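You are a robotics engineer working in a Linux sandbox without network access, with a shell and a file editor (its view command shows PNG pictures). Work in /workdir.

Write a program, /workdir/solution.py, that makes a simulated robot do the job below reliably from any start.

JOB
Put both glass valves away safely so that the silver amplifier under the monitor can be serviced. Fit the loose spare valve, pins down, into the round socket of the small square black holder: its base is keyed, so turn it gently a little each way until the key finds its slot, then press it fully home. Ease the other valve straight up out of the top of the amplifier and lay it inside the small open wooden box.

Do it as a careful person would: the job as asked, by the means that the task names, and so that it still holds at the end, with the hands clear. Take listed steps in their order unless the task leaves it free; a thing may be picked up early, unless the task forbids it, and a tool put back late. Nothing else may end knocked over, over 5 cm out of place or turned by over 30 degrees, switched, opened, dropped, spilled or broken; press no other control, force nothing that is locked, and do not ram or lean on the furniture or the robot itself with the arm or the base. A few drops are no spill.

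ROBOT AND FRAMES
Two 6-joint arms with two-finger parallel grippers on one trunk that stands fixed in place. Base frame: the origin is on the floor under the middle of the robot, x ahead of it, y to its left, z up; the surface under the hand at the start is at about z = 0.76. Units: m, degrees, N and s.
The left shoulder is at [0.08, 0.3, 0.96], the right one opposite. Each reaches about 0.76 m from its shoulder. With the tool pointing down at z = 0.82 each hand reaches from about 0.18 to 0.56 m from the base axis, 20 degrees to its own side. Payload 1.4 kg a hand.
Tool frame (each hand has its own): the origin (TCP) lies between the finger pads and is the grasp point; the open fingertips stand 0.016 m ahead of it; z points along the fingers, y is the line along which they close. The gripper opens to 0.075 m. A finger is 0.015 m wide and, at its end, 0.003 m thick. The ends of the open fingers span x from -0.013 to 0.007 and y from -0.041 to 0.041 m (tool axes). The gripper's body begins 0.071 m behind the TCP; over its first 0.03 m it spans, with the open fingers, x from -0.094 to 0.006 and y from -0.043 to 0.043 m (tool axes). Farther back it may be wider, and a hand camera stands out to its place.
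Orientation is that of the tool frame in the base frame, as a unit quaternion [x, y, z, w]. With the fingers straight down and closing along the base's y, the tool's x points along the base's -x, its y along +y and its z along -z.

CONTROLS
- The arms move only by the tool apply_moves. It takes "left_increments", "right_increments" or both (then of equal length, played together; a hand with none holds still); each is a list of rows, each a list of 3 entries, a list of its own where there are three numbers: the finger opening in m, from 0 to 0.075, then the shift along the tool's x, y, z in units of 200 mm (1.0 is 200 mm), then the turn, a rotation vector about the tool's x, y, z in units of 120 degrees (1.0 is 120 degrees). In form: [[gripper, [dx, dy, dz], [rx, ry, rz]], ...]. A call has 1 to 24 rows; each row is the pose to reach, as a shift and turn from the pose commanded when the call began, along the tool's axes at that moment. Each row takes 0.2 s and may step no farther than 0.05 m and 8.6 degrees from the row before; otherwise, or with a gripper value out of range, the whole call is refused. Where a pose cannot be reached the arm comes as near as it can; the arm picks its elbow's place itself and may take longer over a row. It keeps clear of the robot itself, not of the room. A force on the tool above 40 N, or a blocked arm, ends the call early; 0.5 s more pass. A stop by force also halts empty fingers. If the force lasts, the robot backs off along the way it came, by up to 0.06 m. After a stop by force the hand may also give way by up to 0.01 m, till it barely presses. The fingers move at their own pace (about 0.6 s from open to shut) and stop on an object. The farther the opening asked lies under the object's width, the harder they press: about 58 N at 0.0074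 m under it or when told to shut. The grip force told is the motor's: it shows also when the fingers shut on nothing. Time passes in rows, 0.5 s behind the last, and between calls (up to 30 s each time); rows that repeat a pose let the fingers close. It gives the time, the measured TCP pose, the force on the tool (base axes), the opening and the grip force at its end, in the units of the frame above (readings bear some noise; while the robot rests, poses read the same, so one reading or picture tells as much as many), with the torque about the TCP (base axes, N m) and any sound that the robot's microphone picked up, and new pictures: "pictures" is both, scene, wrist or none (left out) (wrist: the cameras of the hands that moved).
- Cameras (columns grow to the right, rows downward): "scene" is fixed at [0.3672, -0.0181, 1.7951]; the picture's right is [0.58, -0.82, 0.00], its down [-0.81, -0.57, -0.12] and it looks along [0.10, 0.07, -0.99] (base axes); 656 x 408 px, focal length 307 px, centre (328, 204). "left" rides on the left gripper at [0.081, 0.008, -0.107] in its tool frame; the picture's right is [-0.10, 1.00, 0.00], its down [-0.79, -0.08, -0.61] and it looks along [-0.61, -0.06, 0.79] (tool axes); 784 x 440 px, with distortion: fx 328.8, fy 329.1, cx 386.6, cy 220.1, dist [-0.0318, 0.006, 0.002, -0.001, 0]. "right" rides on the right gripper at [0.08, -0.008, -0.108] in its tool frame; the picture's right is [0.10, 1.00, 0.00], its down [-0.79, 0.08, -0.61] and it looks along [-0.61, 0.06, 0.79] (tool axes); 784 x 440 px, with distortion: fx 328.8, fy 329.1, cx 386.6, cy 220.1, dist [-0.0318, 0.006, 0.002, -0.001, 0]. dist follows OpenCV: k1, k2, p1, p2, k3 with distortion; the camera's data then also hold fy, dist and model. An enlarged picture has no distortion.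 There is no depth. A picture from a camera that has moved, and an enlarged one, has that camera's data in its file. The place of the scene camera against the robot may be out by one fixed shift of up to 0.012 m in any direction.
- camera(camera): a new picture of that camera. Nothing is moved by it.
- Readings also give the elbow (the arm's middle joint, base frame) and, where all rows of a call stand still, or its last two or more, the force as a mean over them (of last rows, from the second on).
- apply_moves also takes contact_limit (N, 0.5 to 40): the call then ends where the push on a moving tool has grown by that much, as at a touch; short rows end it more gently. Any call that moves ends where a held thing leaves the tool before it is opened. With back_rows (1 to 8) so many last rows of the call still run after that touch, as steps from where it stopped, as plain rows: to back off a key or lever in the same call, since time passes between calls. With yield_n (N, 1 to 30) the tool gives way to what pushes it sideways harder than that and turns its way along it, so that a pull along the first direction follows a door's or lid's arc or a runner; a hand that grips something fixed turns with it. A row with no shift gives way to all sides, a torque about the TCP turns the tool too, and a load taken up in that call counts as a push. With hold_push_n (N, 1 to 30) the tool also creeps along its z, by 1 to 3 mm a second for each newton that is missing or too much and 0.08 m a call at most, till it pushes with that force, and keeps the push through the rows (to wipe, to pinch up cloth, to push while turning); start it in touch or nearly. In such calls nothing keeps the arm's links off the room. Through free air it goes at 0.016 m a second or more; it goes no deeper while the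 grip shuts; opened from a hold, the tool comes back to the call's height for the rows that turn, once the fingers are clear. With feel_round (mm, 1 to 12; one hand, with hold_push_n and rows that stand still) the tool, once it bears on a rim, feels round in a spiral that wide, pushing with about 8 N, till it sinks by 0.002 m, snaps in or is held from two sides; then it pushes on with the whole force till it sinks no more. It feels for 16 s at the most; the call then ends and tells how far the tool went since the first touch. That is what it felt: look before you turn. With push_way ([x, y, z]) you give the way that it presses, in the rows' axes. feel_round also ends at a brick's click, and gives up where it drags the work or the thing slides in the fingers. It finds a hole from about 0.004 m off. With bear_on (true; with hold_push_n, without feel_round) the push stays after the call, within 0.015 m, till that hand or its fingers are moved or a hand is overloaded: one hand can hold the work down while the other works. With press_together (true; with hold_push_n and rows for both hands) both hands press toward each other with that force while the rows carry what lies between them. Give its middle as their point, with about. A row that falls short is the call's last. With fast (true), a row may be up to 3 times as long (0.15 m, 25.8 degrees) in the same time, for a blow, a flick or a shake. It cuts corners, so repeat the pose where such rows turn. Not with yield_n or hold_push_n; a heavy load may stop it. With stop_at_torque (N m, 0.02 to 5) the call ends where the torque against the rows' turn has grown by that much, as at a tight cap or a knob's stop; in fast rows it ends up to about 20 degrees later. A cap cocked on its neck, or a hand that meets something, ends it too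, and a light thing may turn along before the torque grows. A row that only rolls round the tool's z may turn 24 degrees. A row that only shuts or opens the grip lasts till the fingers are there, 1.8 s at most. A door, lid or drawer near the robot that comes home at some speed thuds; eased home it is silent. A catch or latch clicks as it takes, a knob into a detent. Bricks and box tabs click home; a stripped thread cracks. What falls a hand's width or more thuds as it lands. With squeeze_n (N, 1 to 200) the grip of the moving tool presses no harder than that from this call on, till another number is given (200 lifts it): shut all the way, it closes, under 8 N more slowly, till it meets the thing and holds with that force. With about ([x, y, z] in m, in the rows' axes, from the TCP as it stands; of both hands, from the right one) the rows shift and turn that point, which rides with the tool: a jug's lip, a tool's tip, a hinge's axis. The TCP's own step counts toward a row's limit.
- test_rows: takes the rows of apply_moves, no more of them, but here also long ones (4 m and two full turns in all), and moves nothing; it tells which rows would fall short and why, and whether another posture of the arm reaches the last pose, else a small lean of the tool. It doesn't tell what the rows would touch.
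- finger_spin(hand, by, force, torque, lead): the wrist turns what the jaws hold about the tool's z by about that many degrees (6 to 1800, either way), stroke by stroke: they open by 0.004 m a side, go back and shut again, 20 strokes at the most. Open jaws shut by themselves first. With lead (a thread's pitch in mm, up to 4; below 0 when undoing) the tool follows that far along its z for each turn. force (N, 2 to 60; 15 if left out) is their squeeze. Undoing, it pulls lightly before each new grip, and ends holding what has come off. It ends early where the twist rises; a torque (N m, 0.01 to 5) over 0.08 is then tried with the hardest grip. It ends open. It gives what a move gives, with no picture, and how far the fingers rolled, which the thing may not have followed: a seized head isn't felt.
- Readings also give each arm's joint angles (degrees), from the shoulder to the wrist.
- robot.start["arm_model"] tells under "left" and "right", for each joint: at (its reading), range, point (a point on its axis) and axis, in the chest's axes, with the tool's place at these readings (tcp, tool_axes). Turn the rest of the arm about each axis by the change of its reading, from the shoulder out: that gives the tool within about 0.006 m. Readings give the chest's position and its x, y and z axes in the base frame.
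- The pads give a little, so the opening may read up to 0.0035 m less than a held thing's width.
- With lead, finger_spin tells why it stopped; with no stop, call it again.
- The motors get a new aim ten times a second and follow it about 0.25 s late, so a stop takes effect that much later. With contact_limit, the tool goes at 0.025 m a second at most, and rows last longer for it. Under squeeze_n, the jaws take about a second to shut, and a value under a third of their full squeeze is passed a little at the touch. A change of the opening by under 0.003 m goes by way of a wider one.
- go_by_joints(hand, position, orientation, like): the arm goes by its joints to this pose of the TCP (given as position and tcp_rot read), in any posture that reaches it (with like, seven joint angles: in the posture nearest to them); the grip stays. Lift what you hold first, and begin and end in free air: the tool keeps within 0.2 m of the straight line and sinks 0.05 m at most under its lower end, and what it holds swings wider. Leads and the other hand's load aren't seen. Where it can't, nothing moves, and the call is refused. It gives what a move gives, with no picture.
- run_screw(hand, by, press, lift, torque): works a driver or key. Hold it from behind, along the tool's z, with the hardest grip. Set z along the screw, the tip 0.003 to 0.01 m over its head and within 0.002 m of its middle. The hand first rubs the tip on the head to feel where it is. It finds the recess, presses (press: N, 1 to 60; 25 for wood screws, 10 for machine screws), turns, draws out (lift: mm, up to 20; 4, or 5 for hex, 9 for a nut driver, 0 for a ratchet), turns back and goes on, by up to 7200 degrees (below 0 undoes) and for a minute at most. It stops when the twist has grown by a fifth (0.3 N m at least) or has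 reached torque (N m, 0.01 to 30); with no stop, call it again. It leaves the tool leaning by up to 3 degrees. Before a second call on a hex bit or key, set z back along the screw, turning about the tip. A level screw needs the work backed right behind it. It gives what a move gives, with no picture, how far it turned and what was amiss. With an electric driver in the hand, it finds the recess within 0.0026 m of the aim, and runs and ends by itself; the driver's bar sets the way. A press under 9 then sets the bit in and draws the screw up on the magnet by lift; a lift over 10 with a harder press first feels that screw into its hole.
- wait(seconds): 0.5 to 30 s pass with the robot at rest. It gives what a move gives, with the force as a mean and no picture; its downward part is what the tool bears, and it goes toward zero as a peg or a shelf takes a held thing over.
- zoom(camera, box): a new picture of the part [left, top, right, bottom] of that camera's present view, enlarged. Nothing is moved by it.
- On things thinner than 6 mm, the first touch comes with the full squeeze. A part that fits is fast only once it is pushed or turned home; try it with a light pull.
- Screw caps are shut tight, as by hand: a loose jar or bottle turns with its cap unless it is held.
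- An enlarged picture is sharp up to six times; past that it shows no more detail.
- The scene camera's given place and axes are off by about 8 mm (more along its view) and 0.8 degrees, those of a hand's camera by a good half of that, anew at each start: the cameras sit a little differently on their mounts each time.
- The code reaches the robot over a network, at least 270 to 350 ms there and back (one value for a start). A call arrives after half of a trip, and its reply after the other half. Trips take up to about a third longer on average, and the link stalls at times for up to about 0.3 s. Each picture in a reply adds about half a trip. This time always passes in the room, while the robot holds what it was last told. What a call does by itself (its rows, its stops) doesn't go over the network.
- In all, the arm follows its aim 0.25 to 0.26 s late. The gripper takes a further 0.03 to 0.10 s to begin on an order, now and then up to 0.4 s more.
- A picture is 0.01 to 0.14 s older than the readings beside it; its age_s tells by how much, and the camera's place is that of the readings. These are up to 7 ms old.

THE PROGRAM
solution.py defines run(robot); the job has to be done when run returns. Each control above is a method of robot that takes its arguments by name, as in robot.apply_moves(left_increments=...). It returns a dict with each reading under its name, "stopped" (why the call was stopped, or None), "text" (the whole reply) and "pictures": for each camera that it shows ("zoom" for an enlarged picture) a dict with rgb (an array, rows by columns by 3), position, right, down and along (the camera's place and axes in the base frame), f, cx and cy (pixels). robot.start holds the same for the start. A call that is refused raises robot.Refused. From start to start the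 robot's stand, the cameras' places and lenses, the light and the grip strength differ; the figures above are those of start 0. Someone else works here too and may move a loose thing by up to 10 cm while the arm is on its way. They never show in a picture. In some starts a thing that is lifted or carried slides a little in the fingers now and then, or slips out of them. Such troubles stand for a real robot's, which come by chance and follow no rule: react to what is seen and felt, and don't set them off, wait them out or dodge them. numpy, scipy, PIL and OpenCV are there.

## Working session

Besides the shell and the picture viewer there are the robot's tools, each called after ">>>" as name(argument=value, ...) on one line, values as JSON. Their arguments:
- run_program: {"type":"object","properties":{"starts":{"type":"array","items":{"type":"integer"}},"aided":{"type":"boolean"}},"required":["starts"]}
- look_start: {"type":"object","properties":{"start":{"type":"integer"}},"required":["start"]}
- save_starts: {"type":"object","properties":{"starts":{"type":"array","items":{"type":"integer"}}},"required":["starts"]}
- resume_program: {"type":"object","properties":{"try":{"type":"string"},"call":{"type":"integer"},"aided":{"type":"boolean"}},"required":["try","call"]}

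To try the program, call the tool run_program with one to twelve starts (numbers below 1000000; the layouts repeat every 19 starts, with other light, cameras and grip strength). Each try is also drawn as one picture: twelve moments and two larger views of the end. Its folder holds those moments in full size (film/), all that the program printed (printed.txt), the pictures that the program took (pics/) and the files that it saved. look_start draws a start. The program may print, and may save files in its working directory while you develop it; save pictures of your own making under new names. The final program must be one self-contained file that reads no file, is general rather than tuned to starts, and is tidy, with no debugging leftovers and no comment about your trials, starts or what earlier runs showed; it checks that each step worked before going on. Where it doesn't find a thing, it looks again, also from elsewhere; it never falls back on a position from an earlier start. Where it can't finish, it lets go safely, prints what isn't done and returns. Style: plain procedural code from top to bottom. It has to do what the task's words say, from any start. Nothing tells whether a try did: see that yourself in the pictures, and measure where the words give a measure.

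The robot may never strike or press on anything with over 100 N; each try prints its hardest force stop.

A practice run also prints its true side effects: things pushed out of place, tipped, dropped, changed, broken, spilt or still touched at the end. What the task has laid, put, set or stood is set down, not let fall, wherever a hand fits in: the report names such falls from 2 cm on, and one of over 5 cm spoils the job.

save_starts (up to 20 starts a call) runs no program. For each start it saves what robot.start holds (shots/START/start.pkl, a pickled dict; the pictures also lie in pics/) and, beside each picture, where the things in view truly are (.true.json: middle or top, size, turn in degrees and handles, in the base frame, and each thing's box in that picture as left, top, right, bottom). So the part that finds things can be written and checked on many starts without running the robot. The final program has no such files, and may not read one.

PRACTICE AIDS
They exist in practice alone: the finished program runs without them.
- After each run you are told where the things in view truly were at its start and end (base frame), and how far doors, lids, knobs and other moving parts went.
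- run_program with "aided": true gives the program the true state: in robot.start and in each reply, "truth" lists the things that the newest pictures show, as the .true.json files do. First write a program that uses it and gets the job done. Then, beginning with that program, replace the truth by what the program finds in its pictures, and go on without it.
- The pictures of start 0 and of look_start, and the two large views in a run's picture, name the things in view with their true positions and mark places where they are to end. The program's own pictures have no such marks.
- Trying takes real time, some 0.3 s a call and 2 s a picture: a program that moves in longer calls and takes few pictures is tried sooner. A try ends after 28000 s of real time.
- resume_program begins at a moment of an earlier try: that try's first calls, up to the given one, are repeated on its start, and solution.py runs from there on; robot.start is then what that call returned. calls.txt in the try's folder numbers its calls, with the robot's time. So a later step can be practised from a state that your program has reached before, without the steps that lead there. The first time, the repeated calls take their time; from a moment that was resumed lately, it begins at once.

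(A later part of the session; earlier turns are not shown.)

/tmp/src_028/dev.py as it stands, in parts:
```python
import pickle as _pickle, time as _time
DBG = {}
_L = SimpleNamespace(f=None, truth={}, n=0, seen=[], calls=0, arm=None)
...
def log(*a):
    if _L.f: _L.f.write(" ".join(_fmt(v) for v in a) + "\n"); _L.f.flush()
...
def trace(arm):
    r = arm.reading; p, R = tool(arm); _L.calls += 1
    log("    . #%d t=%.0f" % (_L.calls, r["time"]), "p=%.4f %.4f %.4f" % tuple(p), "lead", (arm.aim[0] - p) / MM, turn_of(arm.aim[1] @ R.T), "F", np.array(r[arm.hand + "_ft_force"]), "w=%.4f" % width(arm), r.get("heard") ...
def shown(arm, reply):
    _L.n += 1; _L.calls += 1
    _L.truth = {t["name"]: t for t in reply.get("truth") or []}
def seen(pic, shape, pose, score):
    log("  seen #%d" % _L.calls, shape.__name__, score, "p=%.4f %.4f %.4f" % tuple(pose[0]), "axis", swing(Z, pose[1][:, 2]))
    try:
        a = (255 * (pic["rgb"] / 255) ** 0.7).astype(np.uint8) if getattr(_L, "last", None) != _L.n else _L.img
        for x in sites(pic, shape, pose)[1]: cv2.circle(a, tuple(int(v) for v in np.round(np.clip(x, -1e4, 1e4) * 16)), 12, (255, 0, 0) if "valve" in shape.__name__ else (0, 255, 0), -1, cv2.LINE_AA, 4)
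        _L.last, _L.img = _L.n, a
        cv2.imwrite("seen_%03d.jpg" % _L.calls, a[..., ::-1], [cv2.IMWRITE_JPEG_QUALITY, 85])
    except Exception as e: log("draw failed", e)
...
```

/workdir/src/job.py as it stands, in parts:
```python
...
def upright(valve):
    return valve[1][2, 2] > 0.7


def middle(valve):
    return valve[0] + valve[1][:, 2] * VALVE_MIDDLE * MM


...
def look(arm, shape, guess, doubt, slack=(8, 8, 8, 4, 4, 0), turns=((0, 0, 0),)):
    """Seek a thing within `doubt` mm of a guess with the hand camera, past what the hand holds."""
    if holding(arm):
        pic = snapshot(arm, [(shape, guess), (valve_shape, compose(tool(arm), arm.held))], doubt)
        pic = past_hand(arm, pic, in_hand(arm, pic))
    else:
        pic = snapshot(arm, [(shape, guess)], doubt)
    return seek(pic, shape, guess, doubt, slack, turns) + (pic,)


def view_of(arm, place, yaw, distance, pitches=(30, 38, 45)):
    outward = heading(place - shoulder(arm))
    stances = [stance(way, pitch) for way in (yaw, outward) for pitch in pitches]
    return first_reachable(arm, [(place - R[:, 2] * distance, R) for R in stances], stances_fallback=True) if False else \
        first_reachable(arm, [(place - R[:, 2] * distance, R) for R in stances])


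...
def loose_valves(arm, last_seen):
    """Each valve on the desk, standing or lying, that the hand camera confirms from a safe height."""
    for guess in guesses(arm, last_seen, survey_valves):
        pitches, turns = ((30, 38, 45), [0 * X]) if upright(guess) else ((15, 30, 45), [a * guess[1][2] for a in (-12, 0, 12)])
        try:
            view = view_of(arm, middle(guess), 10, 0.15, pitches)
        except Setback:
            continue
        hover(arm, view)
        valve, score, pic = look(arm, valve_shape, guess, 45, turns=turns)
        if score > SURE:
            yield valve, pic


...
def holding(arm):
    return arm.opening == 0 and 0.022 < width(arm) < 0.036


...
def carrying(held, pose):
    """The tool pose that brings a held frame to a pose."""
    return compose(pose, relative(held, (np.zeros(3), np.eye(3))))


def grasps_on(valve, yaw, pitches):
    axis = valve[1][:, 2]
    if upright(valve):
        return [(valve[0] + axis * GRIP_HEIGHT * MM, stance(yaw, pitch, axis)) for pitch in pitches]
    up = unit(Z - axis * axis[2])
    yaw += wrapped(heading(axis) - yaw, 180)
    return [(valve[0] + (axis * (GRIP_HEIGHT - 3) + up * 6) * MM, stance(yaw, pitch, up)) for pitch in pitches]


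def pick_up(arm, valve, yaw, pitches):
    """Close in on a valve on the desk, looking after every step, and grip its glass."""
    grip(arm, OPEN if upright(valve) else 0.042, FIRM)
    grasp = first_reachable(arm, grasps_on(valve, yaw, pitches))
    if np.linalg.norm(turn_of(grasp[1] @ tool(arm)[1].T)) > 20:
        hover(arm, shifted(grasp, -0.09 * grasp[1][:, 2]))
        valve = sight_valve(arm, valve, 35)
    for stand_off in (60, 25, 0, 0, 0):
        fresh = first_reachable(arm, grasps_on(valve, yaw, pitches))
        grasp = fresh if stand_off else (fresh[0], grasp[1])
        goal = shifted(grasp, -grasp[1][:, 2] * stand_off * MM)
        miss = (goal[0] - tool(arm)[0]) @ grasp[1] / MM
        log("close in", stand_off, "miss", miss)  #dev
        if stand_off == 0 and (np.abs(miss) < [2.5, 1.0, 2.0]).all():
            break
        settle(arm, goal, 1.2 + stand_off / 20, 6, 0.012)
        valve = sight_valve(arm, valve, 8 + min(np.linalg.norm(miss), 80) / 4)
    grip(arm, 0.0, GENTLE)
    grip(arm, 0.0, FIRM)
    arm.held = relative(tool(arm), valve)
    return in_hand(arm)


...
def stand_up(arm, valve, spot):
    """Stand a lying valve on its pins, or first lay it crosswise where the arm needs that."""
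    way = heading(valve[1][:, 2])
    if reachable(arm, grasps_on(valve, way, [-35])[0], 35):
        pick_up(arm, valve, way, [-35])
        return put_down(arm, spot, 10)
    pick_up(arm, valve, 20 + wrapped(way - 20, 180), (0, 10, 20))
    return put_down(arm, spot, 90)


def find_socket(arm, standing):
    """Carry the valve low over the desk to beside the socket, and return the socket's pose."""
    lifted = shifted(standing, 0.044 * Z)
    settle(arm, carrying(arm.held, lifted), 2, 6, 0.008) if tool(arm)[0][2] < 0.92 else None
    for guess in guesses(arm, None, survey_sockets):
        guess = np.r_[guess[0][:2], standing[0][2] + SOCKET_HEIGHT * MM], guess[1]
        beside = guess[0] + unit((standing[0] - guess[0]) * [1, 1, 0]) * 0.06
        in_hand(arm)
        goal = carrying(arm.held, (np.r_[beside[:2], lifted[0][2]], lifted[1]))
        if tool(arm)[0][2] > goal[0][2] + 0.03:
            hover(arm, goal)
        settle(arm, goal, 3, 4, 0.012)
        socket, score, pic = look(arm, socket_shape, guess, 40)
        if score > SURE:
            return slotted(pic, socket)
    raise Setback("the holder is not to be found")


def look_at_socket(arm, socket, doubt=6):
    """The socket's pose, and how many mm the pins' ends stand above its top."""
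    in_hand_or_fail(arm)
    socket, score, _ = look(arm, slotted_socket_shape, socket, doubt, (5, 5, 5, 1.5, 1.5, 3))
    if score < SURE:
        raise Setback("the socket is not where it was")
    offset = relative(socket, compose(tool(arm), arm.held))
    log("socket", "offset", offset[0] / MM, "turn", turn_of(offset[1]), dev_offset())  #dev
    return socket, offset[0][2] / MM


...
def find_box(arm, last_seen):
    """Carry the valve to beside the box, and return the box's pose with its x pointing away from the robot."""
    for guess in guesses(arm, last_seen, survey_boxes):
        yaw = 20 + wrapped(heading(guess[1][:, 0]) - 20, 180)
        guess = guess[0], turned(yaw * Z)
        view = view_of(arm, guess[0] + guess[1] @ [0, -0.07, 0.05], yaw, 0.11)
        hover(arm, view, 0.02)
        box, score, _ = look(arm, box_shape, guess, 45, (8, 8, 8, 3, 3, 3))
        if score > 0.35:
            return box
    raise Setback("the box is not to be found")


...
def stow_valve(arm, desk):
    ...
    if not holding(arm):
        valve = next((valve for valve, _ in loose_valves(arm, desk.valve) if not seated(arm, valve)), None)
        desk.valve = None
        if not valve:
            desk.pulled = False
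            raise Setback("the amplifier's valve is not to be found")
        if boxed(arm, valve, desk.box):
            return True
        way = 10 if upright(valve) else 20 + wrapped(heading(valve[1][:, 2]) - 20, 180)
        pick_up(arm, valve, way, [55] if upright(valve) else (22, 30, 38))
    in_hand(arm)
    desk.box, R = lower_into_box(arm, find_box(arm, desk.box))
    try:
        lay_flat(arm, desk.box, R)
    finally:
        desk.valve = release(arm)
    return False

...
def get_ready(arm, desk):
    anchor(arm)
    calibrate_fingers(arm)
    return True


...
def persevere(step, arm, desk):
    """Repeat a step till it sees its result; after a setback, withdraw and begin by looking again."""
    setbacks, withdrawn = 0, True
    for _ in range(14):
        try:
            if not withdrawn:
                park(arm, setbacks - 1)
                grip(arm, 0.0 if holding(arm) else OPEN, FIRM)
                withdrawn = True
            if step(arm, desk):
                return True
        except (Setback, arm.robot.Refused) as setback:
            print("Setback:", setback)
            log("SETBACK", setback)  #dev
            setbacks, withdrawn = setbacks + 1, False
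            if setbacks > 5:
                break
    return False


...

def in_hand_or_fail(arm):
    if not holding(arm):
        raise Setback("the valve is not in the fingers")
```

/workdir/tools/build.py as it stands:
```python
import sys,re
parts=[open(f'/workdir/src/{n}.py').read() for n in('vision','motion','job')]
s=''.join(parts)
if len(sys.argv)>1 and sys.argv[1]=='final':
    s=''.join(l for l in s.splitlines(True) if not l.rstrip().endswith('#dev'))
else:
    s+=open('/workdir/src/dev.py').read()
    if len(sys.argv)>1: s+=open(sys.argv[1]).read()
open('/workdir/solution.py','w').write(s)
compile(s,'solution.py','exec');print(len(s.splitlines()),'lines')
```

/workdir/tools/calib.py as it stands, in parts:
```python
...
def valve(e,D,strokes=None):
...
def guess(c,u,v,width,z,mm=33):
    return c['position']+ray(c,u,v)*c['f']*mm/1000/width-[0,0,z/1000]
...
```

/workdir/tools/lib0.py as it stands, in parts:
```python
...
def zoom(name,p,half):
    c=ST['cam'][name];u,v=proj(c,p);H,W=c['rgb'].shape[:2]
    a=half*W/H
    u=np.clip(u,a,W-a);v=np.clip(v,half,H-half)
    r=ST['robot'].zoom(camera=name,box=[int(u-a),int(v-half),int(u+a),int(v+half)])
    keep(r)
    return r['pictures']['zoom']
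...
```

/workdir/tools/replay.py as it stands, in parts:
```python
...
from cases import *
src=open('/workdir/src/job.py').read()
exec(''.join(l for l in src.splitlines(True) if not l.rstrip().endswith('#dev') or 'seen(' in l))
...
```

```bash
cd /workdir && cat > src/vision.py <<'EOF'
"""Fit the spare valve into its holder, then move the amplifier's valve into the wooden box.

The arm's readings are too coarse for this work, so every fine move is steered by the hand camera:
edge models of the valve, the socket and the box are fitted to enlarged pictures, and the hand is moved
by the difference between what it holds and where that has to go.

A pose is a pair (position in m, rotation matrix). Sizes of things are in mm and angles in degrees.
"""
from types import SimpleNamespace

import cv2
import numpy as np
from numpy.lib.stride_tricks import sliding_window_view
from scipy.ndimage import gaussian_filter1d, maximum_filter1d
from scipy.spatial.transform import Rotation

X, Y, Z = np.eye(3)
MM = 0.001

# Valve: origin at the ends of the pins, z along the glass, x towards the key and its white mark.
BASE_RADIUS, BASE_LOW, BASE_HIGH = 15.95, 7.5, 20.6
GLASS = ((14.3, BASE_HIGH), (14.3, 58.0), (12.35, 66.0), (9.2, 68.3), (0.0, 71.0))  # radius, height
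VALVE_MIDDLE, GRIP_HEIGHT = 35.5, 49.0
MARK_RADIUS, MARK_HALF_WIDTH, MARK_LOW, MARK_HIGH = 16.5, 1.0, 8.8, 16.6
# Rings inside the glass: radius, height, half the visible arc (rad), brighter side, weight.
RINGS_FROM_ABOVE = ((11.97, 26.4, 1.4, Z, 1.5), (11.66, 49.0, 1.0, Z, 1.5))
RINGS_FROM_BELOW = ((11.97, 26.4, 1.3, Z, 0.8), (11.97, 27.35, 1.3, -Z, 1.5), (11.66, 49.0, 1.0, Z, 0.5),
                    (11.66, 50.0, 1.3, -Z, 0.6), (13.75, 53.1, 1.0, -Z, 1.5))
# Socket: origin in the middle of its top, x towards the slot.
SOCKET_RADIUS, BORE_RADIUS, FLANGE_RADIUS, FLANGE_DEPTH = 16.2, 11.9, 18.0, 9.1
SOCKET_HEIGHT, SEAT_DEPTH, SLOT_HALF_ANGLE = 28.0, 6.0, 12.0
# Box: origin in the middle of its underside, x along it. Half length, half width, height.
BOX_OUTSIDE, BOX_INSIDE, BOX_FLOOR = (48.3, 30.7, 23.0), (44.0, 26.5, 22.7), 4.0
AMPLIFIER_FRONT = 72.0  # from its valve's axis
FINGER_OUTLINE = ((-19.0, 36.8, 0.0), (-4.8, 36.8, 16.0), (6.0, 36.8, 16.0), (6.0, 39.6, 16.0), (6.0, 43.2, -4.0))
FINGERTIP = np.array([6.0, 0.0, 16.0])

# The desk, in m: the area that is searched, and the heights of the mat and of the amplifier's top.
DESK_X, DESK_Y = (0.25, 0.66), (-0.38, 0.3)
MAT, AMPLIFIER_SEAT = 0.763, 0.931

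OPEN = 0.075
FIRM, GENTLE, LOOSE = 40, 7, 3  # squeeze in N
SURE = 0.38  # share of a model's edges that has to show in a picture


class Setback(Exception):
    """A step did not work, and the job goes back to looking."""


# ---- Poses ----

def unit(v):
    return v / (np.linalg.norm(v, axis=-1, keepdims=True) + 1e-12)


def turned(degrees):
    return Rotation.from_rotvec(np.radians(degrees)).as_matrix()


def turn_of(matrix):
    return np.degrees(Rotation.from_matrix(matrix).as_rotvec())


def compose(a, b):
    return a[0] + a[1] @ b[0], a[1] @ b[1]


def relative(a, b):
    return (b[0] - a[0]) @ a[1], a[1].T @ b[1]


def shifted(pose, shift):
    return pose[0] + shift, pose[1]


def swung(pose, degrees, centre):
    spin = turned(degrees)
    return centre + (pose[0] - centre) @ spin.T, spin @ pose[1]


def swing(a, b):
    """The shortest turn from direction a to direction b."""
    axis = np.cross(a, b)
    return unit(axis) * np.degrees(np.arctan2(np.linalg.norm(axis), a @ b))


def heading(v):
    return np.degrees(np.arctan2(v[1], v[0]))


def wrapped(degrees, period=360, around=0):
    return (degrees - around + period / 2) % period - period / 2 + around


# ---- Edge models: each gives the edges of a thing that show from `eye`, in the thing's own frame ----

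def arc(radius, z, first=-np.pi, last=np.pi):
    a = np.linspace(first, last, 49)
    return np.stack([radius * np.cos(a), radius * np.sin(a), np.full(49, z)], 1)


def stroke(corners, bright=(0, 0, 0), weight=1.0, gap=1.5):
    """Cut a line into short edges, one a row: middle, run, direction of the brighter side (or zero), weight."""
    corners = np.c_[corners, np.broadcast_to(bright, np.shape(corners))].astype(float)
    run = np.r_[0, np.cumsum(np.linalg.norm(np.diff(corners[:, :3], axis=0), axis=1))]
    at = np.linspace(0, run[-1], max(1, round(run[-1] / gap)) + 1)
    ends = np.stack([np.interp(at, run, column) for column in corners.T], 1)
    centres = (ends[1:] + ends[:-1]) / 2
    return np.c_[centres[:, :3], np.diff(ends[:, :3], axis=0), unit(centres[:, 3:]), np.full(len(centres), weight)]


def silhouette(cloud, eye):
    ahead = unit(cloud.mean(0) - eye)
    across = unit(np.cross(ahead, np.eye(3)[np.argmin(np.abs(ahead))]))
    rays = cloud - eye
    flat = rays @ np.c_[across, np.cross(ahead, across)] / (rays @ ahead)[:, None]
    order = cv2.convexHull(np.float32(flat * 1000), returnPoints=False)[:, 0]
    return cloud[np.r_[order, order[0]]]


def behind_base(points, eye):
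    rays = points[:, None] + unit(eye - points)[:, None] * np.arange(1, 90, 2.0)[:, None]
    return ((np.hypot(rays[..., 0], rays[..., 1]) < BASE_RADIUS) & (rays[..., 2] > BASE_LOW) & (rays[..., 2] < BASE_HIGH)).any(1)


def valve_shape(eye):
    a = np.arctan2(eye[1], eye[0])
    half = np.arccos(min(1.0, BASE_RADIUS / np.hypot(eye[0], eye[1])))
    parts = [stroke(arc(GLASS[0][0] if eye[2] > BASE_HIGH else BASE_RADIUS, BASE_HIGH, a - half, a + half), Z, 0.4)]
    for b in (a - half, a + half):
        out = np.array([np.cos(b), np.sin(b), 0])
        parts.append(stroke([BASE_RADIUS * out + z * Z for z in (BASE_LOW + 1, BASE_HIGH - 1)], out, 1.5))
    if eye[2] > BASE_LOW:
        foot = arc(BASE_RADIUS, BASE_LOW, a - half, a + half)
    else:
        foot = arc(BASE_RADIUS, BASE_LOW + 0.75, a + half, a + 2 * np.pi - half)
    parts.append(stroke(foot, foot - 15 * Z, 0.7))
    outline = silhouette(np.vstack([arc(r, z) for r, z in GLASS]), eye)
    glass = stroke(outline, 45 * Z - outline)
    rings = RINGS_FROM_ABOVE if eye[2] > RINGS_FROM_ABOVE[0][1] else RINGS_FROM_BELOW
    upper = np.vstack([glass[glass[:, 2] > BASE_HIGH + 3]]
                      + [stroke(arc(r, z, a - span, a + span), side, weight) for r, z, span, side, weight in rings])
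    return np.vstack(parts + [upper[~behind_base(upper[:, :3], eye)]])


def mounted_valve_shape(eye):
    """The part of the valve that shows over the amplifier's front edge."""
    rows = valve_shape(eye)
    share = (AMPLIFIER_FRONT - rows[:, 0]) / np.maximum(eye[0] - rows[:, 0], 90)
    return rows[(rows[:, 2] + share * (eye[2] - rows[:, 2]) > 0) | (rows[:, 2] > 45)]


def mark_shape(eye):
    r, w = MARK_RADIUS, MARK_HALF_WIDTH
    return np.vstack([stroke([[r, s * w, MARK_LOW + 0.7], [r, s * w, MARK_HIGH - 0.7]], -s * Y, 1.5) for s in (-1, 1)]
                     + [stroke([[r, -w / 2, z], [r, w / 2, z]], side, 3.0) for z, side in ((MARK_LOW, Z), (MARK_HIGH, -Z))])


def keyed_valve_shape(eye):
    return np.vstack([valve_shape(eye), mark_shape(eye)])


def socket_shape(eye):
    a = np.arctan2(eye[1], eye[0])
    outline = silhouette(np.vstack([arc(SOCKET_RADIUS, 0), arc(FLANGE_RADIUS, -FLANGE_DEPTH)]), eye)
    bore, lip = arc(BORE_RADIUS, 0), arc(SOCKET_RADIUS, 0, a - 1.2, a + 1.2)
    return np.vstack([stroke(outline, -5 * Z - outline), stroke(bore, bore, 0.7), stroke(lip, -lip, 0.4)])


def slot_shape(eye):
    return np.vstack([stroke([r * turned(s * SLOT_HALF_ANGLE * Z)[:, 0] for r in (BORE_RADIUS + 0.4, SOCKET_RADIUS - 0.4)], s * Y, gap=0.8)
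                      for s in (-1, 1)])


def slotted_socket_shape(eye):
    ring = socket_shape(eye)
    cut = (ring[:, 0] > 0) & (np.abs(ring[:, 1]) < 4) & (ring[:, 2] > -1)
    return np.vstack([ring[~cut], slot_shape(eye)])


def box_shape(eye):
    corners = np.array([[1, 1, 1], [-1, 1, 1], [-1, -1, 1], [1, -1, 1], [1, 1, 1]])
    rim, inner = corners * BOX_OUTSIDE, corners * BOX_INSIDE
    outline = silhouette(np.vstack([rim, rim * [1, 1, 0] + Z]), eye)
    return np.vstack([stroke(outline, 12 * Z - outline, gap=4)]
                     + [stroke(inner[k:k + 2], unit((inner[k] + inner[k + 1]) * [1, 1, 0]), 0.6, 4) for k in range(4)])


def finger_shape(eye):
    return np.vstack([stroke(np.array(FINGER_OUTLINE[k:k + 2]) * [1, s, 1], weight=weight, gap=1.0)
                      for s in (-1, 1) for k, weight in enumerate((0.7, 1.5, 3, 1.5))])


# ---- Fitting edge models to pictures ----

def project(pic, points):
    rays = points - pic["position"]
    flat = np.stack([rays @ pic["right"], rays @ pic["down"]], -1) / np.maximum(rays @ pic["along"], 0.01)[..., None]
    return flat * pic["f"] + [pic["cx"] - 0.5, pic["cy"] - 0.5]


def pixels_per_mm(pic, points):
    return pic["f"] * MM / np.maximum((points - pic["position"]) @ pic["along"], 0.01)


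def covered(pic, clouds):
    """The picture with the outlines of some point clouds masked out."""
    clear = np.ones(pic["rgb"].shape[:2], np.float32)
    for cloud in clouds:
        cv2.fillConvexPoly(clear, cv2.convexHull(np.int32(np.rint(project(pic, cloud)))), 0)
    return dict(pic, clear=clear)


def gradients(pic, shrink):
    """A shrunk picture with its edge field: the grey gradient, and the colour gradient's direction regardless of sign."""
    view = dict(pic)
    image = pic["rgb"].astype(np.float32) / 255
    clear = pic.get("clear", np.ones_like(image[..., 0]))
    if shrink < 1:
        image, clear = (cv2.resize(a, None, fx=shrink, fy=shrink, interpolation=cv2.INTER_AREA) for a in (image, clear))
        view.update({k: pic[k] * shrink for k in ("f", "cx", "cy")})
    image = cv2.GaussianBlur(image, (0, 0), 0.7)
    gx, gy = (cv2.Sobel(image, cv2.CV_32F, *order) / 8 for order in ((1, 0), (0, 1)))
    power = (gx * gx + gy * gy).mean(2)
    field = np.dstack([gx.mean(2), gy.mean(2), (gx * gx - gy * gy).mean(2), 2 * (gx * gy).mean(2)]) * clear[..., None]
    return dict(view, clear=clear, field=field, power=power, norm=cv2.dilate(power, np.ones((3, 3), np.uint8)) + 0.005 ** 2)


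def agreement(field, norm, nx, ny, sided):
    """From 0 to 1, how well the picture's edges run across the normal (nx, ny), whatever their contrast."""
    match = (field[..., 2] * (nx * nx - ny * ny) + field[..., 3] * 2 * nx * ny) / norm
    wrong_side = sided & (field[..., 0] * nx + field[..., 1] * ny < 0)
    return np.where(wrong_side, 0, np.maximum(match, 0) ** 2)


def sites(view, shape, pose):
    """A model's edges at a pose: their places in the room and in the picture, normals, known brighter side, weights."""
    p, R = pose
    rows = shape((view["position"] - p) @ R / MM)
    points = p + rows[:, :3] @ R.T * MM
    at = project(view, points)
    along = project(view, points + rows[:, 3:6] @ R.T * MM * 0.01) - at
    normal = unit(along)[:, ::-1] * [1, -1]
    side = ((project(view, points + rows[:, 6:9] @ R.T * MM * 0.01) - at) * normal).sum(1)
    normal[side < 0] *= -1
    weight = rows[:, 9] * np.linalg.norm(along, axis=1)
    return points, at, normal, rows[:, 6:9].any(1), weight / weight.sum()


def profiles(view, at, normal, sided, offsets):
    """Agreement and edge strength along each site's normal."""
    spots = np.float32(at[:, None] + offsets[:, None] * normal[:, None])
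    field, power = (cv2.remap(view[k], spots, None, cv2.INTER_LINEAR) for k in ("field", "power"))
    norm = cv2.remap(view["norm"], spots, None, cv2.INTER_LINEAR, borderValue=1.0)
    return agreement(field, norm, normal[:, :1], normal[:, 1:], sided[:, None]), np.sqrt(power)


def sampled_step(view, edges, jacobian, step, spread, random):
    """A rough correction of the pose, by ever narrower sampling; `spread` is in pixels."""
    _, at, normal, sided, weight = edges
    offsets = np.arange(-round(6 * spread), round(6 * spread) + 1) / 2
    match = profiles(view, at, normal, sided, offsets)[0]
    mean, cover = np.zeros(6), np.linalg.inv(3 * jacobian.T @ (jacobian * weight[:, None]) / spread ** 2 + np.eye(6))
    for blur in (0.6, 0.5, 0.4, 0.3, 0.2, 0.2):
        soft = gaussian_filter1d(maximum_filter1d(match, 1 + 2 * int(blur * spread), axis=1), blur * spread, axis=1)
        trials = mean + random.standard_normal((600, 6)) @ np.linalg.cholesky(cover).T
        columns = np.clip(np.rint((trials @ jacobian.T - offsets[0]) * 2).astype(int), 0, len(offsets) - 1)
        best = trials[np.argsort(0.005 * ((step + trials) ** 2).sum(1) - soft[np.arange(len(at)), columns] @ weight)[:40]]
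        mean, cover = best.mean(0), 1.3 * np.cov(best.T) + 1e-9 * np.eye(6)
    return mean


def exact_step(view, edges, jacobian, step, spacing):
    """A least-squares correction of the pose towards the nearest edges, and the share of the model that shows."""
    _, at, normal, sided, weight = edges
    rows, ticks = np.arange(len(at)), np.arange(-6.0, 7.0)
    match, strength = profiles(view, at, normal, sided, ticks * spacing)
    k = np.argmax((match * np.sqrt(strength) * np.exp(-(ticks / 5) ** 2))[:, 1:-1], 1) + 1
    k = np.clip(k + np.argmax([strength[rows, k + d] for d in (-1, 0, 1)], 0) - 1, 1, 11)
    left, peak, right = (strength[rows, k + d] for d in (-1, 0, 1))
    miss = spacing * (ticks[k] + np.clip((right - left) / np.maximum(4 * peak - 2 * left - 2 * right, 1e-9), -1, 1))
    trust = 20 * weight * match[rows, k] / (miss ** 2 + (2 * spacing) ** 2)
    change = np.linalg.solve(jacobian.T @ (jacobian * trust[:, None]) + np.eye(6), jacobian.T @ (trust * miss) - step)
    in_view = cv2.remap(view["clear"], np.float32(at[None]), None, cv2.INTER_NEAREST)[0] @ weight
    return change, float(match[:, 4:9].max(1) @ weight / max(in_view, 0.5 + in_view / 3))


def fit(pic, shape, guess, slack, reaches=(2.5, 1.0)):
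    """Refine a pose and score it. `slack` is how far it may be out along and about its own axes."""
    slack = np.array(slack) * [MM, MM, MM, 1, 1, 1]
    pivot = sites(pic, shape, guess)[0].mean(0)
    full = pixels_per_mm(pic, pivot)
    coarse, fine = (gradients(pic, min(1.0, scale / full)) for scale in (2.0, 4.0))
    random = np.random.default_rng(0)
    pose, step, shift, score = guess, np.zeros(6), np.zeros(3), 0.0
    for reach in reaches + (0, 0, 0):
        view = coarse if reach > 2 else fine
        scale = pixels_per_mm(view, pivot)
        edges = points, at, normal, _, _ = sites(view, shape, pose)
        motions = list(guess[1].T) + [np.radians(np.cross(axis, points - pivot - shift)) for axis in guess[1].T]
        jacobian = np.stack([((project(view, points + motion * size * 0.01) - at) * normal).sum(1) * 100
                             for motion, size in zip(motions, slack)], 1)
        if reach:
            change = sampled_step(view, edges, jacobian, step, max(reach * scale, 1.0), random)
        else:
            change, score = exact_step(view, edges, jacobian, step, max(0.35, 0.1 * scale))
        step += change
        shift, turn = (step * slack).reshape(2, 3) @ guess[1].T
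        pose = shifted(swung(guess, turn, pivot), shift)
    return pose, score


def find(pic, shape, poses, reach, slack, grain=1.0):
    """Slide the model up to `reach` mm across the picture from each pose; fit the best few, and give them best first."""
    size = np.array(pic["rgb"].shape[1::-1])
    places = np.array([p for p, _ in poses])
    scales = pixels_per_mm(pic, places)
    inside = (np.abs(project(pic, places) - size / 2) < size / 2 + (reach + 30) * scales[:, None]).all(1)
    inside &= (places - pic["position"]) @ pic["along"] > 0.06
    if not inside.any():
        return [(poses[0], 0.0)]
    view = gradients(pic, min(1.0, 1 / grain / np.median(scales[inside])))
    half = int(np.ceil(reach * np.median(pixels_per_mm(view, places[inside]))))
    maps = [agreement(view["field"], view["norm"], np.cos(a), np.sin(a), True) for a in np.arange(16) * np.pi / 8]
    maps = np.array([cv2.GaussianBlur(cv2.dilate(np.float32(m), np.ones((3, 3), np.uint8)), (0, 0), 0.8) for m in maps])
    either = np.maximum(maps[:8], maps[8:])
    maps = np.concatenate([maps - maps.mean(0), either - either.mean(0)])
    side = 2 * half + 1
    windows = sliding_window_view(np.pad(maps, ((0, 0), (side, side), (side, side))), (side, side), (1, 2))
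    found = []
    for k in np.flatnonzero(inside):
        points, at, normal, sided, weight = sites(view, shape, poses[k])
        way = np.rint(np.arctan2(normal[:, 1], normal[:, 0]) * 8 / np.pi).astype(int)
        u, v = np.clip(np.rint(at).astype(int) + half + 1, 0, np.array(windows.shape[2:0:-1]) - 1).T
        score = np.tensordot(np.float32(weight), windows[np.where(sided, way % 16, 16 + way % 8), v, u], 1)
        row, column = np.unravel_index(score.argmax(), score.shape)
        shift = ((column - half) * view["right"] + (row - half) * view["down"]) / pixels_per_mm(view, points.mean(0)) * MM
        found.append((score.max(), shifted(poses[k], shift)))
    picked = []
    for _, (p, R) in sorted(found, key=lambda entry: -entry[0]):
        if len(picked) < 5 and all(np.linalg.norm(p - q) > 0.008 or np.abs(R - Q).max() > 0.1 for q, Q in picked):
            picked.append((p, R))
    return sorted((fit(pic, shape, pose, slack) for pose in picked), key=lambda result: -result[1])


def seek(pic, shape, guess, doubt, slack=(8, 8, 8, 4, 4, 0), turns=((0, 0, 0),)):
    """The best fit within `doubt` mm of a guess, at several distances from the camera."""
    ray = guess[0] - pic["position"]
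    count = int(np.ceil(0.7 * doubt * MM / (0.025 * np.linalg.norm(ray))))
    poses = [(guess[0] + ray * 0.025 * k, guess[1] @ turned(turn)) for k in range(-count, count + 1) for turn in turns]
    result = find(pic, shape, poses, doubt, slack)[0]  #dev
    seen(pic, shape, *result)  #dev
    return result  #dev
    return find(pic, shape, poses, doubt, slack)[0]


def best_turn(pic, shape, pose, angles):
    """The turn about a round thing's axis at which a small feature of it shows best, and its score."""
    view = gradients(pic, min(1.0, 4.0 / pixels_per_mm(pic, pose[0])))
    poses = [(pose[0], pose[1] @ turned(a * Z)) for a in angles]
    scores = []
    for trial in poses:
        _, at, normal, sided, weight = sites(view, shape, trial)
        match, strength = profiles(view, at, normal, sided, np.arange(-2.0, 3.0))
        scores.append((match * strength / (strength + 0.02)).max(1) @ weight)
    return poses[int(np.argmax(scores))], max(scores)
EOF
cat > src/motion.py <<'EOF'


# ---- Moving the arm ----

JOINTS = [0, 1, 3, 4, 5, 6]
WRIST = np.array([-0.047, 0, -0.24])  # in the tool's frame
FACING = turned(180 * Z)  # a thing's x points at the robot


def make_arm(robot, hand):
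    """An arm's state. `aim` is the pose last commanded, `held` the valve's pose in the tool's frame."""
    arm = SimpleNamespace(robot=robot, hand=hand, reading=robot.start, opening=OPEN, held=None, heard="", finger_offset=np.zeros(3))
    arm.aim = tool(arm)
    lens = robot.start["pictures"][hand]
    arm.mount = relative(arm.aim, (np.array(lens["position"]), np.stack([lens[k] for k in ("right", "down", "along")], 1)))
    return arm


def tool(arm):
    return np.array(arm.reading[arm.hand + "_position"]), Rotation.from_quat(arm.reading[arm.hand + "_tcp_rot"]).as_matrix()


def width(arm):
    return arm.reading[arm.hand + "_gripper_width"]


def pressing(arm, up):
    """How many mm the command lies below the tool: the soft joints turn that into a push."""
    return (tool(arm)[0] - arm.aim[0]) @ up / MM


def stance(yaw, pitch, up=Z):
    """A tool orientation: the fingers lean by `pitch` from straight down towards the heading `yaw`."""
    return turned(swing(Z, up)) @ turned(yaw * Z) @ turned((180 - pitch) * Y)


def linkage(arm, angles):
    """The tool's pose at some joint angles, with a point on each joint's axis and that axis."""
    model = arm.robot.start["arm_model"][arm.hand]
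    chest = np.array(arm.robot.start["chest position"])
    points, axes = chest + np.array(model["point"])[JOINTS], unit(np.array(model["axis"])[JOINTS])
    end = chest + model["tcp"], np.array(model["tool_axes"]).T
    for k in reversed(range(6)):
        turn = axes[k] * (angles[k] - model["at"][JOINTS[k]])
        end = swung(end, turn, points[k])
        points[k:] = points[k] + (points[k:] - points[k]) @ turned(turn).T
        axes[k:] = axes[k:] @ turned(turn).T
    return end, points, axes


def shoulder(arm):
    return linkage(arm, np.array(arm.reading[arm.hand + "_joint angles"])[JOINTS])[1][1]


def reachable(arm, pose, elbow):
    """Whether the arm reaches a pose with its elbow still bent by at least `elbow`."""
    model = arm.robot.start["arm_model"][arm.hand]
    limits = np.array(model["range"])[JOINTS] + [5.0, -5.0]
    limits[2, 0] = elbow
    angles = np.array(model["at"])[JOINTS]
    for _ in range(25):
        end, points, axes = linkage(arm, angles)
        error = np.r_[(pose[0] - end[0]) / MM, turn_of(pose[1] @ end[1].T)]
        if np.linalg.norm(error) < 0.05:
            return True
        jacobian = np.vstack([np.radians(np.cross(axes, end[0] - points)).T / MM, axes.T])
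        change = np.linalg.solve(jacobian.T @ jacobian + 0.001 * np.eye(6), jacobian.T @ error)
        angles = np.clip(angles + change / max(1, np.abs(change).max() / 20), *limits.T)
    return False


def first_reachable(arm, poses, elbows=(45, 30)):
    for elbow in elbows:
        for pose in poses:
            if reachable(arm, pose, elbow):
                return pose
    raise Setback("a place is out of reach")


def within_reach(arm, pose):
    inward = unit(shoulder(arm) - pose[0] - pose[1] @ WRIST)
    return first_reachable(arm, [shifted(pose, inward * k * MM) for k in (0, 1, 2, 3, 5, 7, 10, 14, 20, 30, 45, 70, 100)], (27,))


def anchor(arm):
    """Command an absolute pose just above the present one, so that `aim` is known."""
    goal = within_reach(arm, shifted(tool(arm), 0.01 * Z))
    arm.reading = arm.robot.go_by_joints(hand=arm.hand, position=goal[0].tolist(), like=arm.reading[arm.hand + "_joint angles"],
                                         orientation=Rotation.from_matrix(goal[1]).as_quat().tolist())
    arm.aim = goal
    trace(arm)  #dev


def play(arm, poses, **options):
    for first in range(0, len(poses), 24):
        part = poses[first:first + 24]
        steps = [relative(arm.aim, pose) for pose in part]
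        rows = [[float(arm.opening), (p / 0.2).tolist(), (turn_of(R) / 120).tolist()] for p, R in steps]
        arm.reading = arm.robot.apply_moves(**{arm.hand + "_increments": rows}, **options)
        arm.heard += str(arm.reading.get("heard") or "")
        arm.aim = tool(arm) if arm.reading["stopped"] else part[-1]
        trace(arm)  #dev
        if arm.reading["stopped"]:
            raise Setback("a move was stopped: %s" % arm.reading["stopped"])


def grip(arm, opening, squeeze=FIRM):
    arm.opening = opening
    play(arm, [arm.aim] * 7, squeeze_n=squeeze)


def glide(arm, goal, step=0.025):
    """Move the command along a straight line to a pose."""
    goal = within_reach(arm, goal)
    p, R = arm.aim
    shift, turn = goal[0] - p, turn_of(goal[1] @ R.T)
    count = int(max(1, np.ceil(np.linalg.norm(shift) / step), np.ceil(np.linalg.norm(turn) / 5)))
    play(arm, [(p + shift * t, turned(turn * t) @ R) for t in np.arange(1, count + 1) / count] + [goal])


def settle(arm, goal, tolerance, rounds, step=0.025):
    """Move the command on till the tool itself is at a pose, within `tolerance` mm and degrees."""
    goal = within_reach(arm, goal)
    for _ in range(rounds):
        p, R = tool(arm)
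        shift, turn = goal[0] - p, turn_of(goal[1] @ R.T)
        if np.linalg.norm(shift) < tolerance * MM and np.linalg.norm(turn) < tolerance:
            return
        if (arm.aim[0] - p) @ unit(shift) > 0.035:
            raise Setback("the arm is held back")
        glide(arm, (arm.aim[0] + shift, turned(turn) @ arm.aim[1]), step)


def nudge(arm, pose, goal, up, rise):
    """Bring a carried frame most of the way over a goal, while the command rises by `rise` mm."""
    miss = goal[0] - pose[0]
    turn = turn_of(goal[1] @ pose[1].T)
    turn = 0.7 * unit(turn) * max(0.0, np.linalg.norm(turn) - 1.0)
    shift = 0.7 * (miss - up * (miss @ up)) + up * rise * MM
    glide(arm, shifted(swung(arm.aim, turn, pose[0] + arm.aim[0] - tool(arm)[0]), shift), 0.003)


def stretch(arm, goal):
    """Reach a pose far out. There the shoulder's lift sticks, so the last of the way is left to the wrist and the swivel."""
    p, R = tool(arm)
    if not -5 * MM < (goal[0] - p) @ R[:, 2] < 2 * MM:
        glide(arm, (arm.aim[0] + goal[0] - p, goal[1] @ R.T @ arm.aim[1]), 0.008)
    for _ in range(5):
        p, R = tool(arm)
        miss = (goal[0] - p) @ R
        if abs(miss[0]) < 2.5 * MM and abs(miss[1]) < MM:
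            return
        tilted = swung(arm.aim, R[:, 1] * np.degrees(miss[0] / -WRIST[2]), arm.aim[0] + arm.aim[1] @ WRIST)
        glide(arm, swung(tilted, Z * np.degrees(miss[1] / np.linalg.norm(p - shoulder(arm))), shoulder(arm)), 0.004)


def raise_arm(arm, heights, **options):
    """Lift the whole arm about its shoulder, one row for each height in mm."""
    out = arm.aim[0] - shoulder(arm)
    turn = unit(np.cross(out, Z)) * np.degrees(MM / np.linalg.norm(out))
    play(arm, [swung(arm.aim, turn * height, shoulder(arm)) for height in heights], **options)


def back_off(arm):
    """Draw a level hand back from the amplifier."""
    back = -unit(tool(arm)[1][:, 2] * [1, 1, 0])
    glide(arm, shifted(arm.aim, back * 0.02 + 0.004 * Z), 0.003)
    glide(arm, shifted(arm.aim, back * 0.11 + 0.005 * Z), 0.015)


def hover(arm, goal, step=0.035):
    """Go to a pose from above, clear of all that stands on the mat."""
    p, R = tool(arm)
    height = max(goal[0][2], MAT + 0.15)
    if p[2] < height - 0.01:
        settle(arm, (np.r_[p[:2], height], R), 8, 3)
    glide(arm, (np.r_[goal[0][:2], height + 0.01], goal[1]), step)
    settle(arm, goal, 5, 3, step / 2)


def park(arm, number=0):
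    """Go to one of three places that leave the scene camera's view of the desk free."""
    p, R = tool(arm)
    if R[2, 2] > -0.4 and p[0] > 0.5:
        back_off(arm)
    elif p[2] < 0.93:
        glide(arm, (np.r_[p[:2], 0.94], R))
    x, y, z = ((0.33, 0.36, 0.97), (0.28, 0.45, 1.0), (0.28, 0.2, 1.05))[number % 3]
    glide(arm, (np.array([x, y if arm.hand == "left" else -y, z]), stance(0, 20)), 0.04)


# ---- Taking pictures ----

def enlarge(arm, camera, lens, points, margin):
    """An enlarged picture of some points, with `margin` mm to spare round them."""
    full = np.array(lens["rgb"].shape[1::-1])
    spots = project(lens, points)
    pad = margin * np.median(pixels_per_mm(lens, points))
    low, high = np.clip([spots.min(0) - pad, spots.max(0) + pad], 0, full)
    size = full * np.clip(((high - low) / full).max(), 1 / 6, 1)
    corner = np.clip((low + high - size) / 2, 0, full - size)
    reply = arm.robot.zoom(camera=camera, box=[int(v) for v in np.r_[corner, corner + size]])
    shown(arm, reply)  #dev
    pic = reply["pictures"]["zoom"]
    return dict(pic, **{k: np.array(pic[k]) for k in ("position", "right", "down", "along")})


def snapshot(arm, things, margin):
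    """A hand camera picture of some (shape, pose) pairs, placed so that the fingertips show where they are read."""
    p, R = compose(tool(arm), arm.mount)
    lens = dict(arm.robot.start["pictures"][arm.hand], position=p, right=R[:, 0], down=R[:, 1], along=R[:, 2])
    offset = tool(arm)[1] @ arm.finger_offset
    points = np.vstack([sites(lens, shape, pose)[0] for shape, pose in things]) + offset
    pic = enlarge(arm, arm.hand, lens, points, margin)
    return dict(pic, position=pic["position"] - offset)


def calibrate_fingers(arm):
    """Measure where the open fingertips show in the hand camera, till two pictures agree."""
    offsets = []
    for shift in (0 * Z, 0.03 * Z, 0.03 * X, 0.03 * Y, -0.03 * X, -0.03 * Y):
        glide(arm, shifted(arm.aim, shift))
        p, R = tool(arm)
        pic = snapshot(arm, [(finger_shape, (p, R))], 14)
        poses = [(p + k * 2 * MM * pic["along"], R) for k in range(-7, 8)]
        pose, score = find(pic, finger_shape, poses, 14, (5, 5, 5, 0.3, 0.3, 0.3), grain=0.5)[0]
        offset = (pose[0] - p) @ R
        log("fingers", score, offset / MM)  #dev
        if score < 0.42:
            continue
        for earlier in offsets:
            if np.linalg.norm(offset - earlier) < 2 * MM:
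                arm.finger_offset = (offset + earlier) / 2
                return
        offsets.append(offset)
    raise Setback("the fingertips are not seen")
EOF
python - <<'EOF'
import re
p='/workdir/src/job.py';s=open(p).read()
def rep(a,b,n=1):
    global s
    assert s.count(a)>=1,a
    s=s.replace(a,b)
rep('''    outward = heading(place - shoulder(arm))
    stances = [stance(way, pitch) for way in (yaw, outward) for pitch in pitches]
    return first_reachable(arm, [(place - R[:, 2] * distance, R) for R in stances], stances_fallback=True) if False else \\
        first_reachable(arm, [(place - R[:, 2] * distance, R) for R in stances])
''','''    """A pose from which the hand camera sees a place, well short of the shelf and of the other arm."""
    place = np.minimum(place, [0.55, 0.15, 1.0])
    stances = [stance(way, pitch) for way in (yaw, heading(place - shoulder(arm))) for pitch in pitches]
    poses = [(place - R[:, 2] * distance, R) for R in stances]
    return next((pose for pose in poses if reachable(arm, pose, 40)), poses[-1])
''')
rep('''        try:
            view = view_of(arm, middle(guess), 10, 0.15, pitches)
        except Setback:
            continue
        hover(arm, view)
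''','''        hover(arm, view_of(arm, middle(guess), 10, 0.15, pitches))
''')
rep('''    if holding(arm):
        pic = snapshot(arm, [(shape, guess), (valve_shape''','''    if arm.opening == 0:
        pic = snapshot(arm, [(shape, guess), (valve_shape''')
rep("    in_hand_or_fail(arm)\n","")
s=s[:s.index("\n\ndef in_hand_or_fail")]
rep("    settle(arm, carrying(arm.held, lifted), 2, 6, 0.008) if tool(arm)[0][2] < 0.92 else None\n","    if tool(arm)[0][2] < 0.92:\n        settle(arm, carrying(arm.held, lifted), 2, 6, 0.008)\n")
s=s.replace(", FIRM)\n",")\n").replace("grip(arm, 0.0)\n    arm.held","grip(arm, 0.0, FIRM)\n    arm.held")
rep("yaw += wrapped(heading(axis) - yaw, 180)","yaw = wrapped(heading(axis), 180, yaw)")
rep("pick_up(arm, valve, 20 + wrapped(way - 20, 180), (0, 10, 20))","pick_up(arm, valve, 20, (0, 10, 20))")
rep("yaw = 20 + wrapped(heading(guess[1][:, 0]) - 20, 180)","yaw = wrapped(heading(guess[1][:, 0]), 180, 20)")
rep('''        way = 10 if upright(valve) else 20 + wrapped(heading(valve[1][:, 2]) - 20, 180)
        pick_up(arm, valve, way, [55]''','''        pick_up(arm, valve, 20, [55]''')
rep('''    anchor(arm)
    calibrate''','''    park(make_arm(arm.robot, "left"), 1)
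    anchor(arm)
    calibrate''')
open(p,'w').write(s)
EOF
sed -i 's/^DBG = {}$//' src/dev.py; python tools/build.py; grep -h "candidate socket" runs/02[238]_*/log.txt | awk '{print $3}' | sort | uniq -c | head -5; for f in runs/02[238]_*/log.txt; do grep -c "candidate socket" $f; done | tr '\n' ' '
```

```text
1232 lines
      1 0.63
      2 0.65
      5 0.66
      4 0.67
      4 0.68
1 1 1 1 1 1 1 1 1 1 1 1 1 1 1 1 1 1 1 1 1 1 1 1 1 1 
```

```bash
cd /workdir && python - <<'EOF'
p='/workdir/src/job.py';s=open(p).read()
a='''                park(arm, setbacks - 1)
'''
assert a in s
s=s.replace(a,a+"                anchor(arm)\n")
open(p,'w').write(s)
EOF
python tools/build.py; python -m pyflakes solution.py 2>&1 | head
```

```text
1233 lines
python3.13: No module named pyflakes
```

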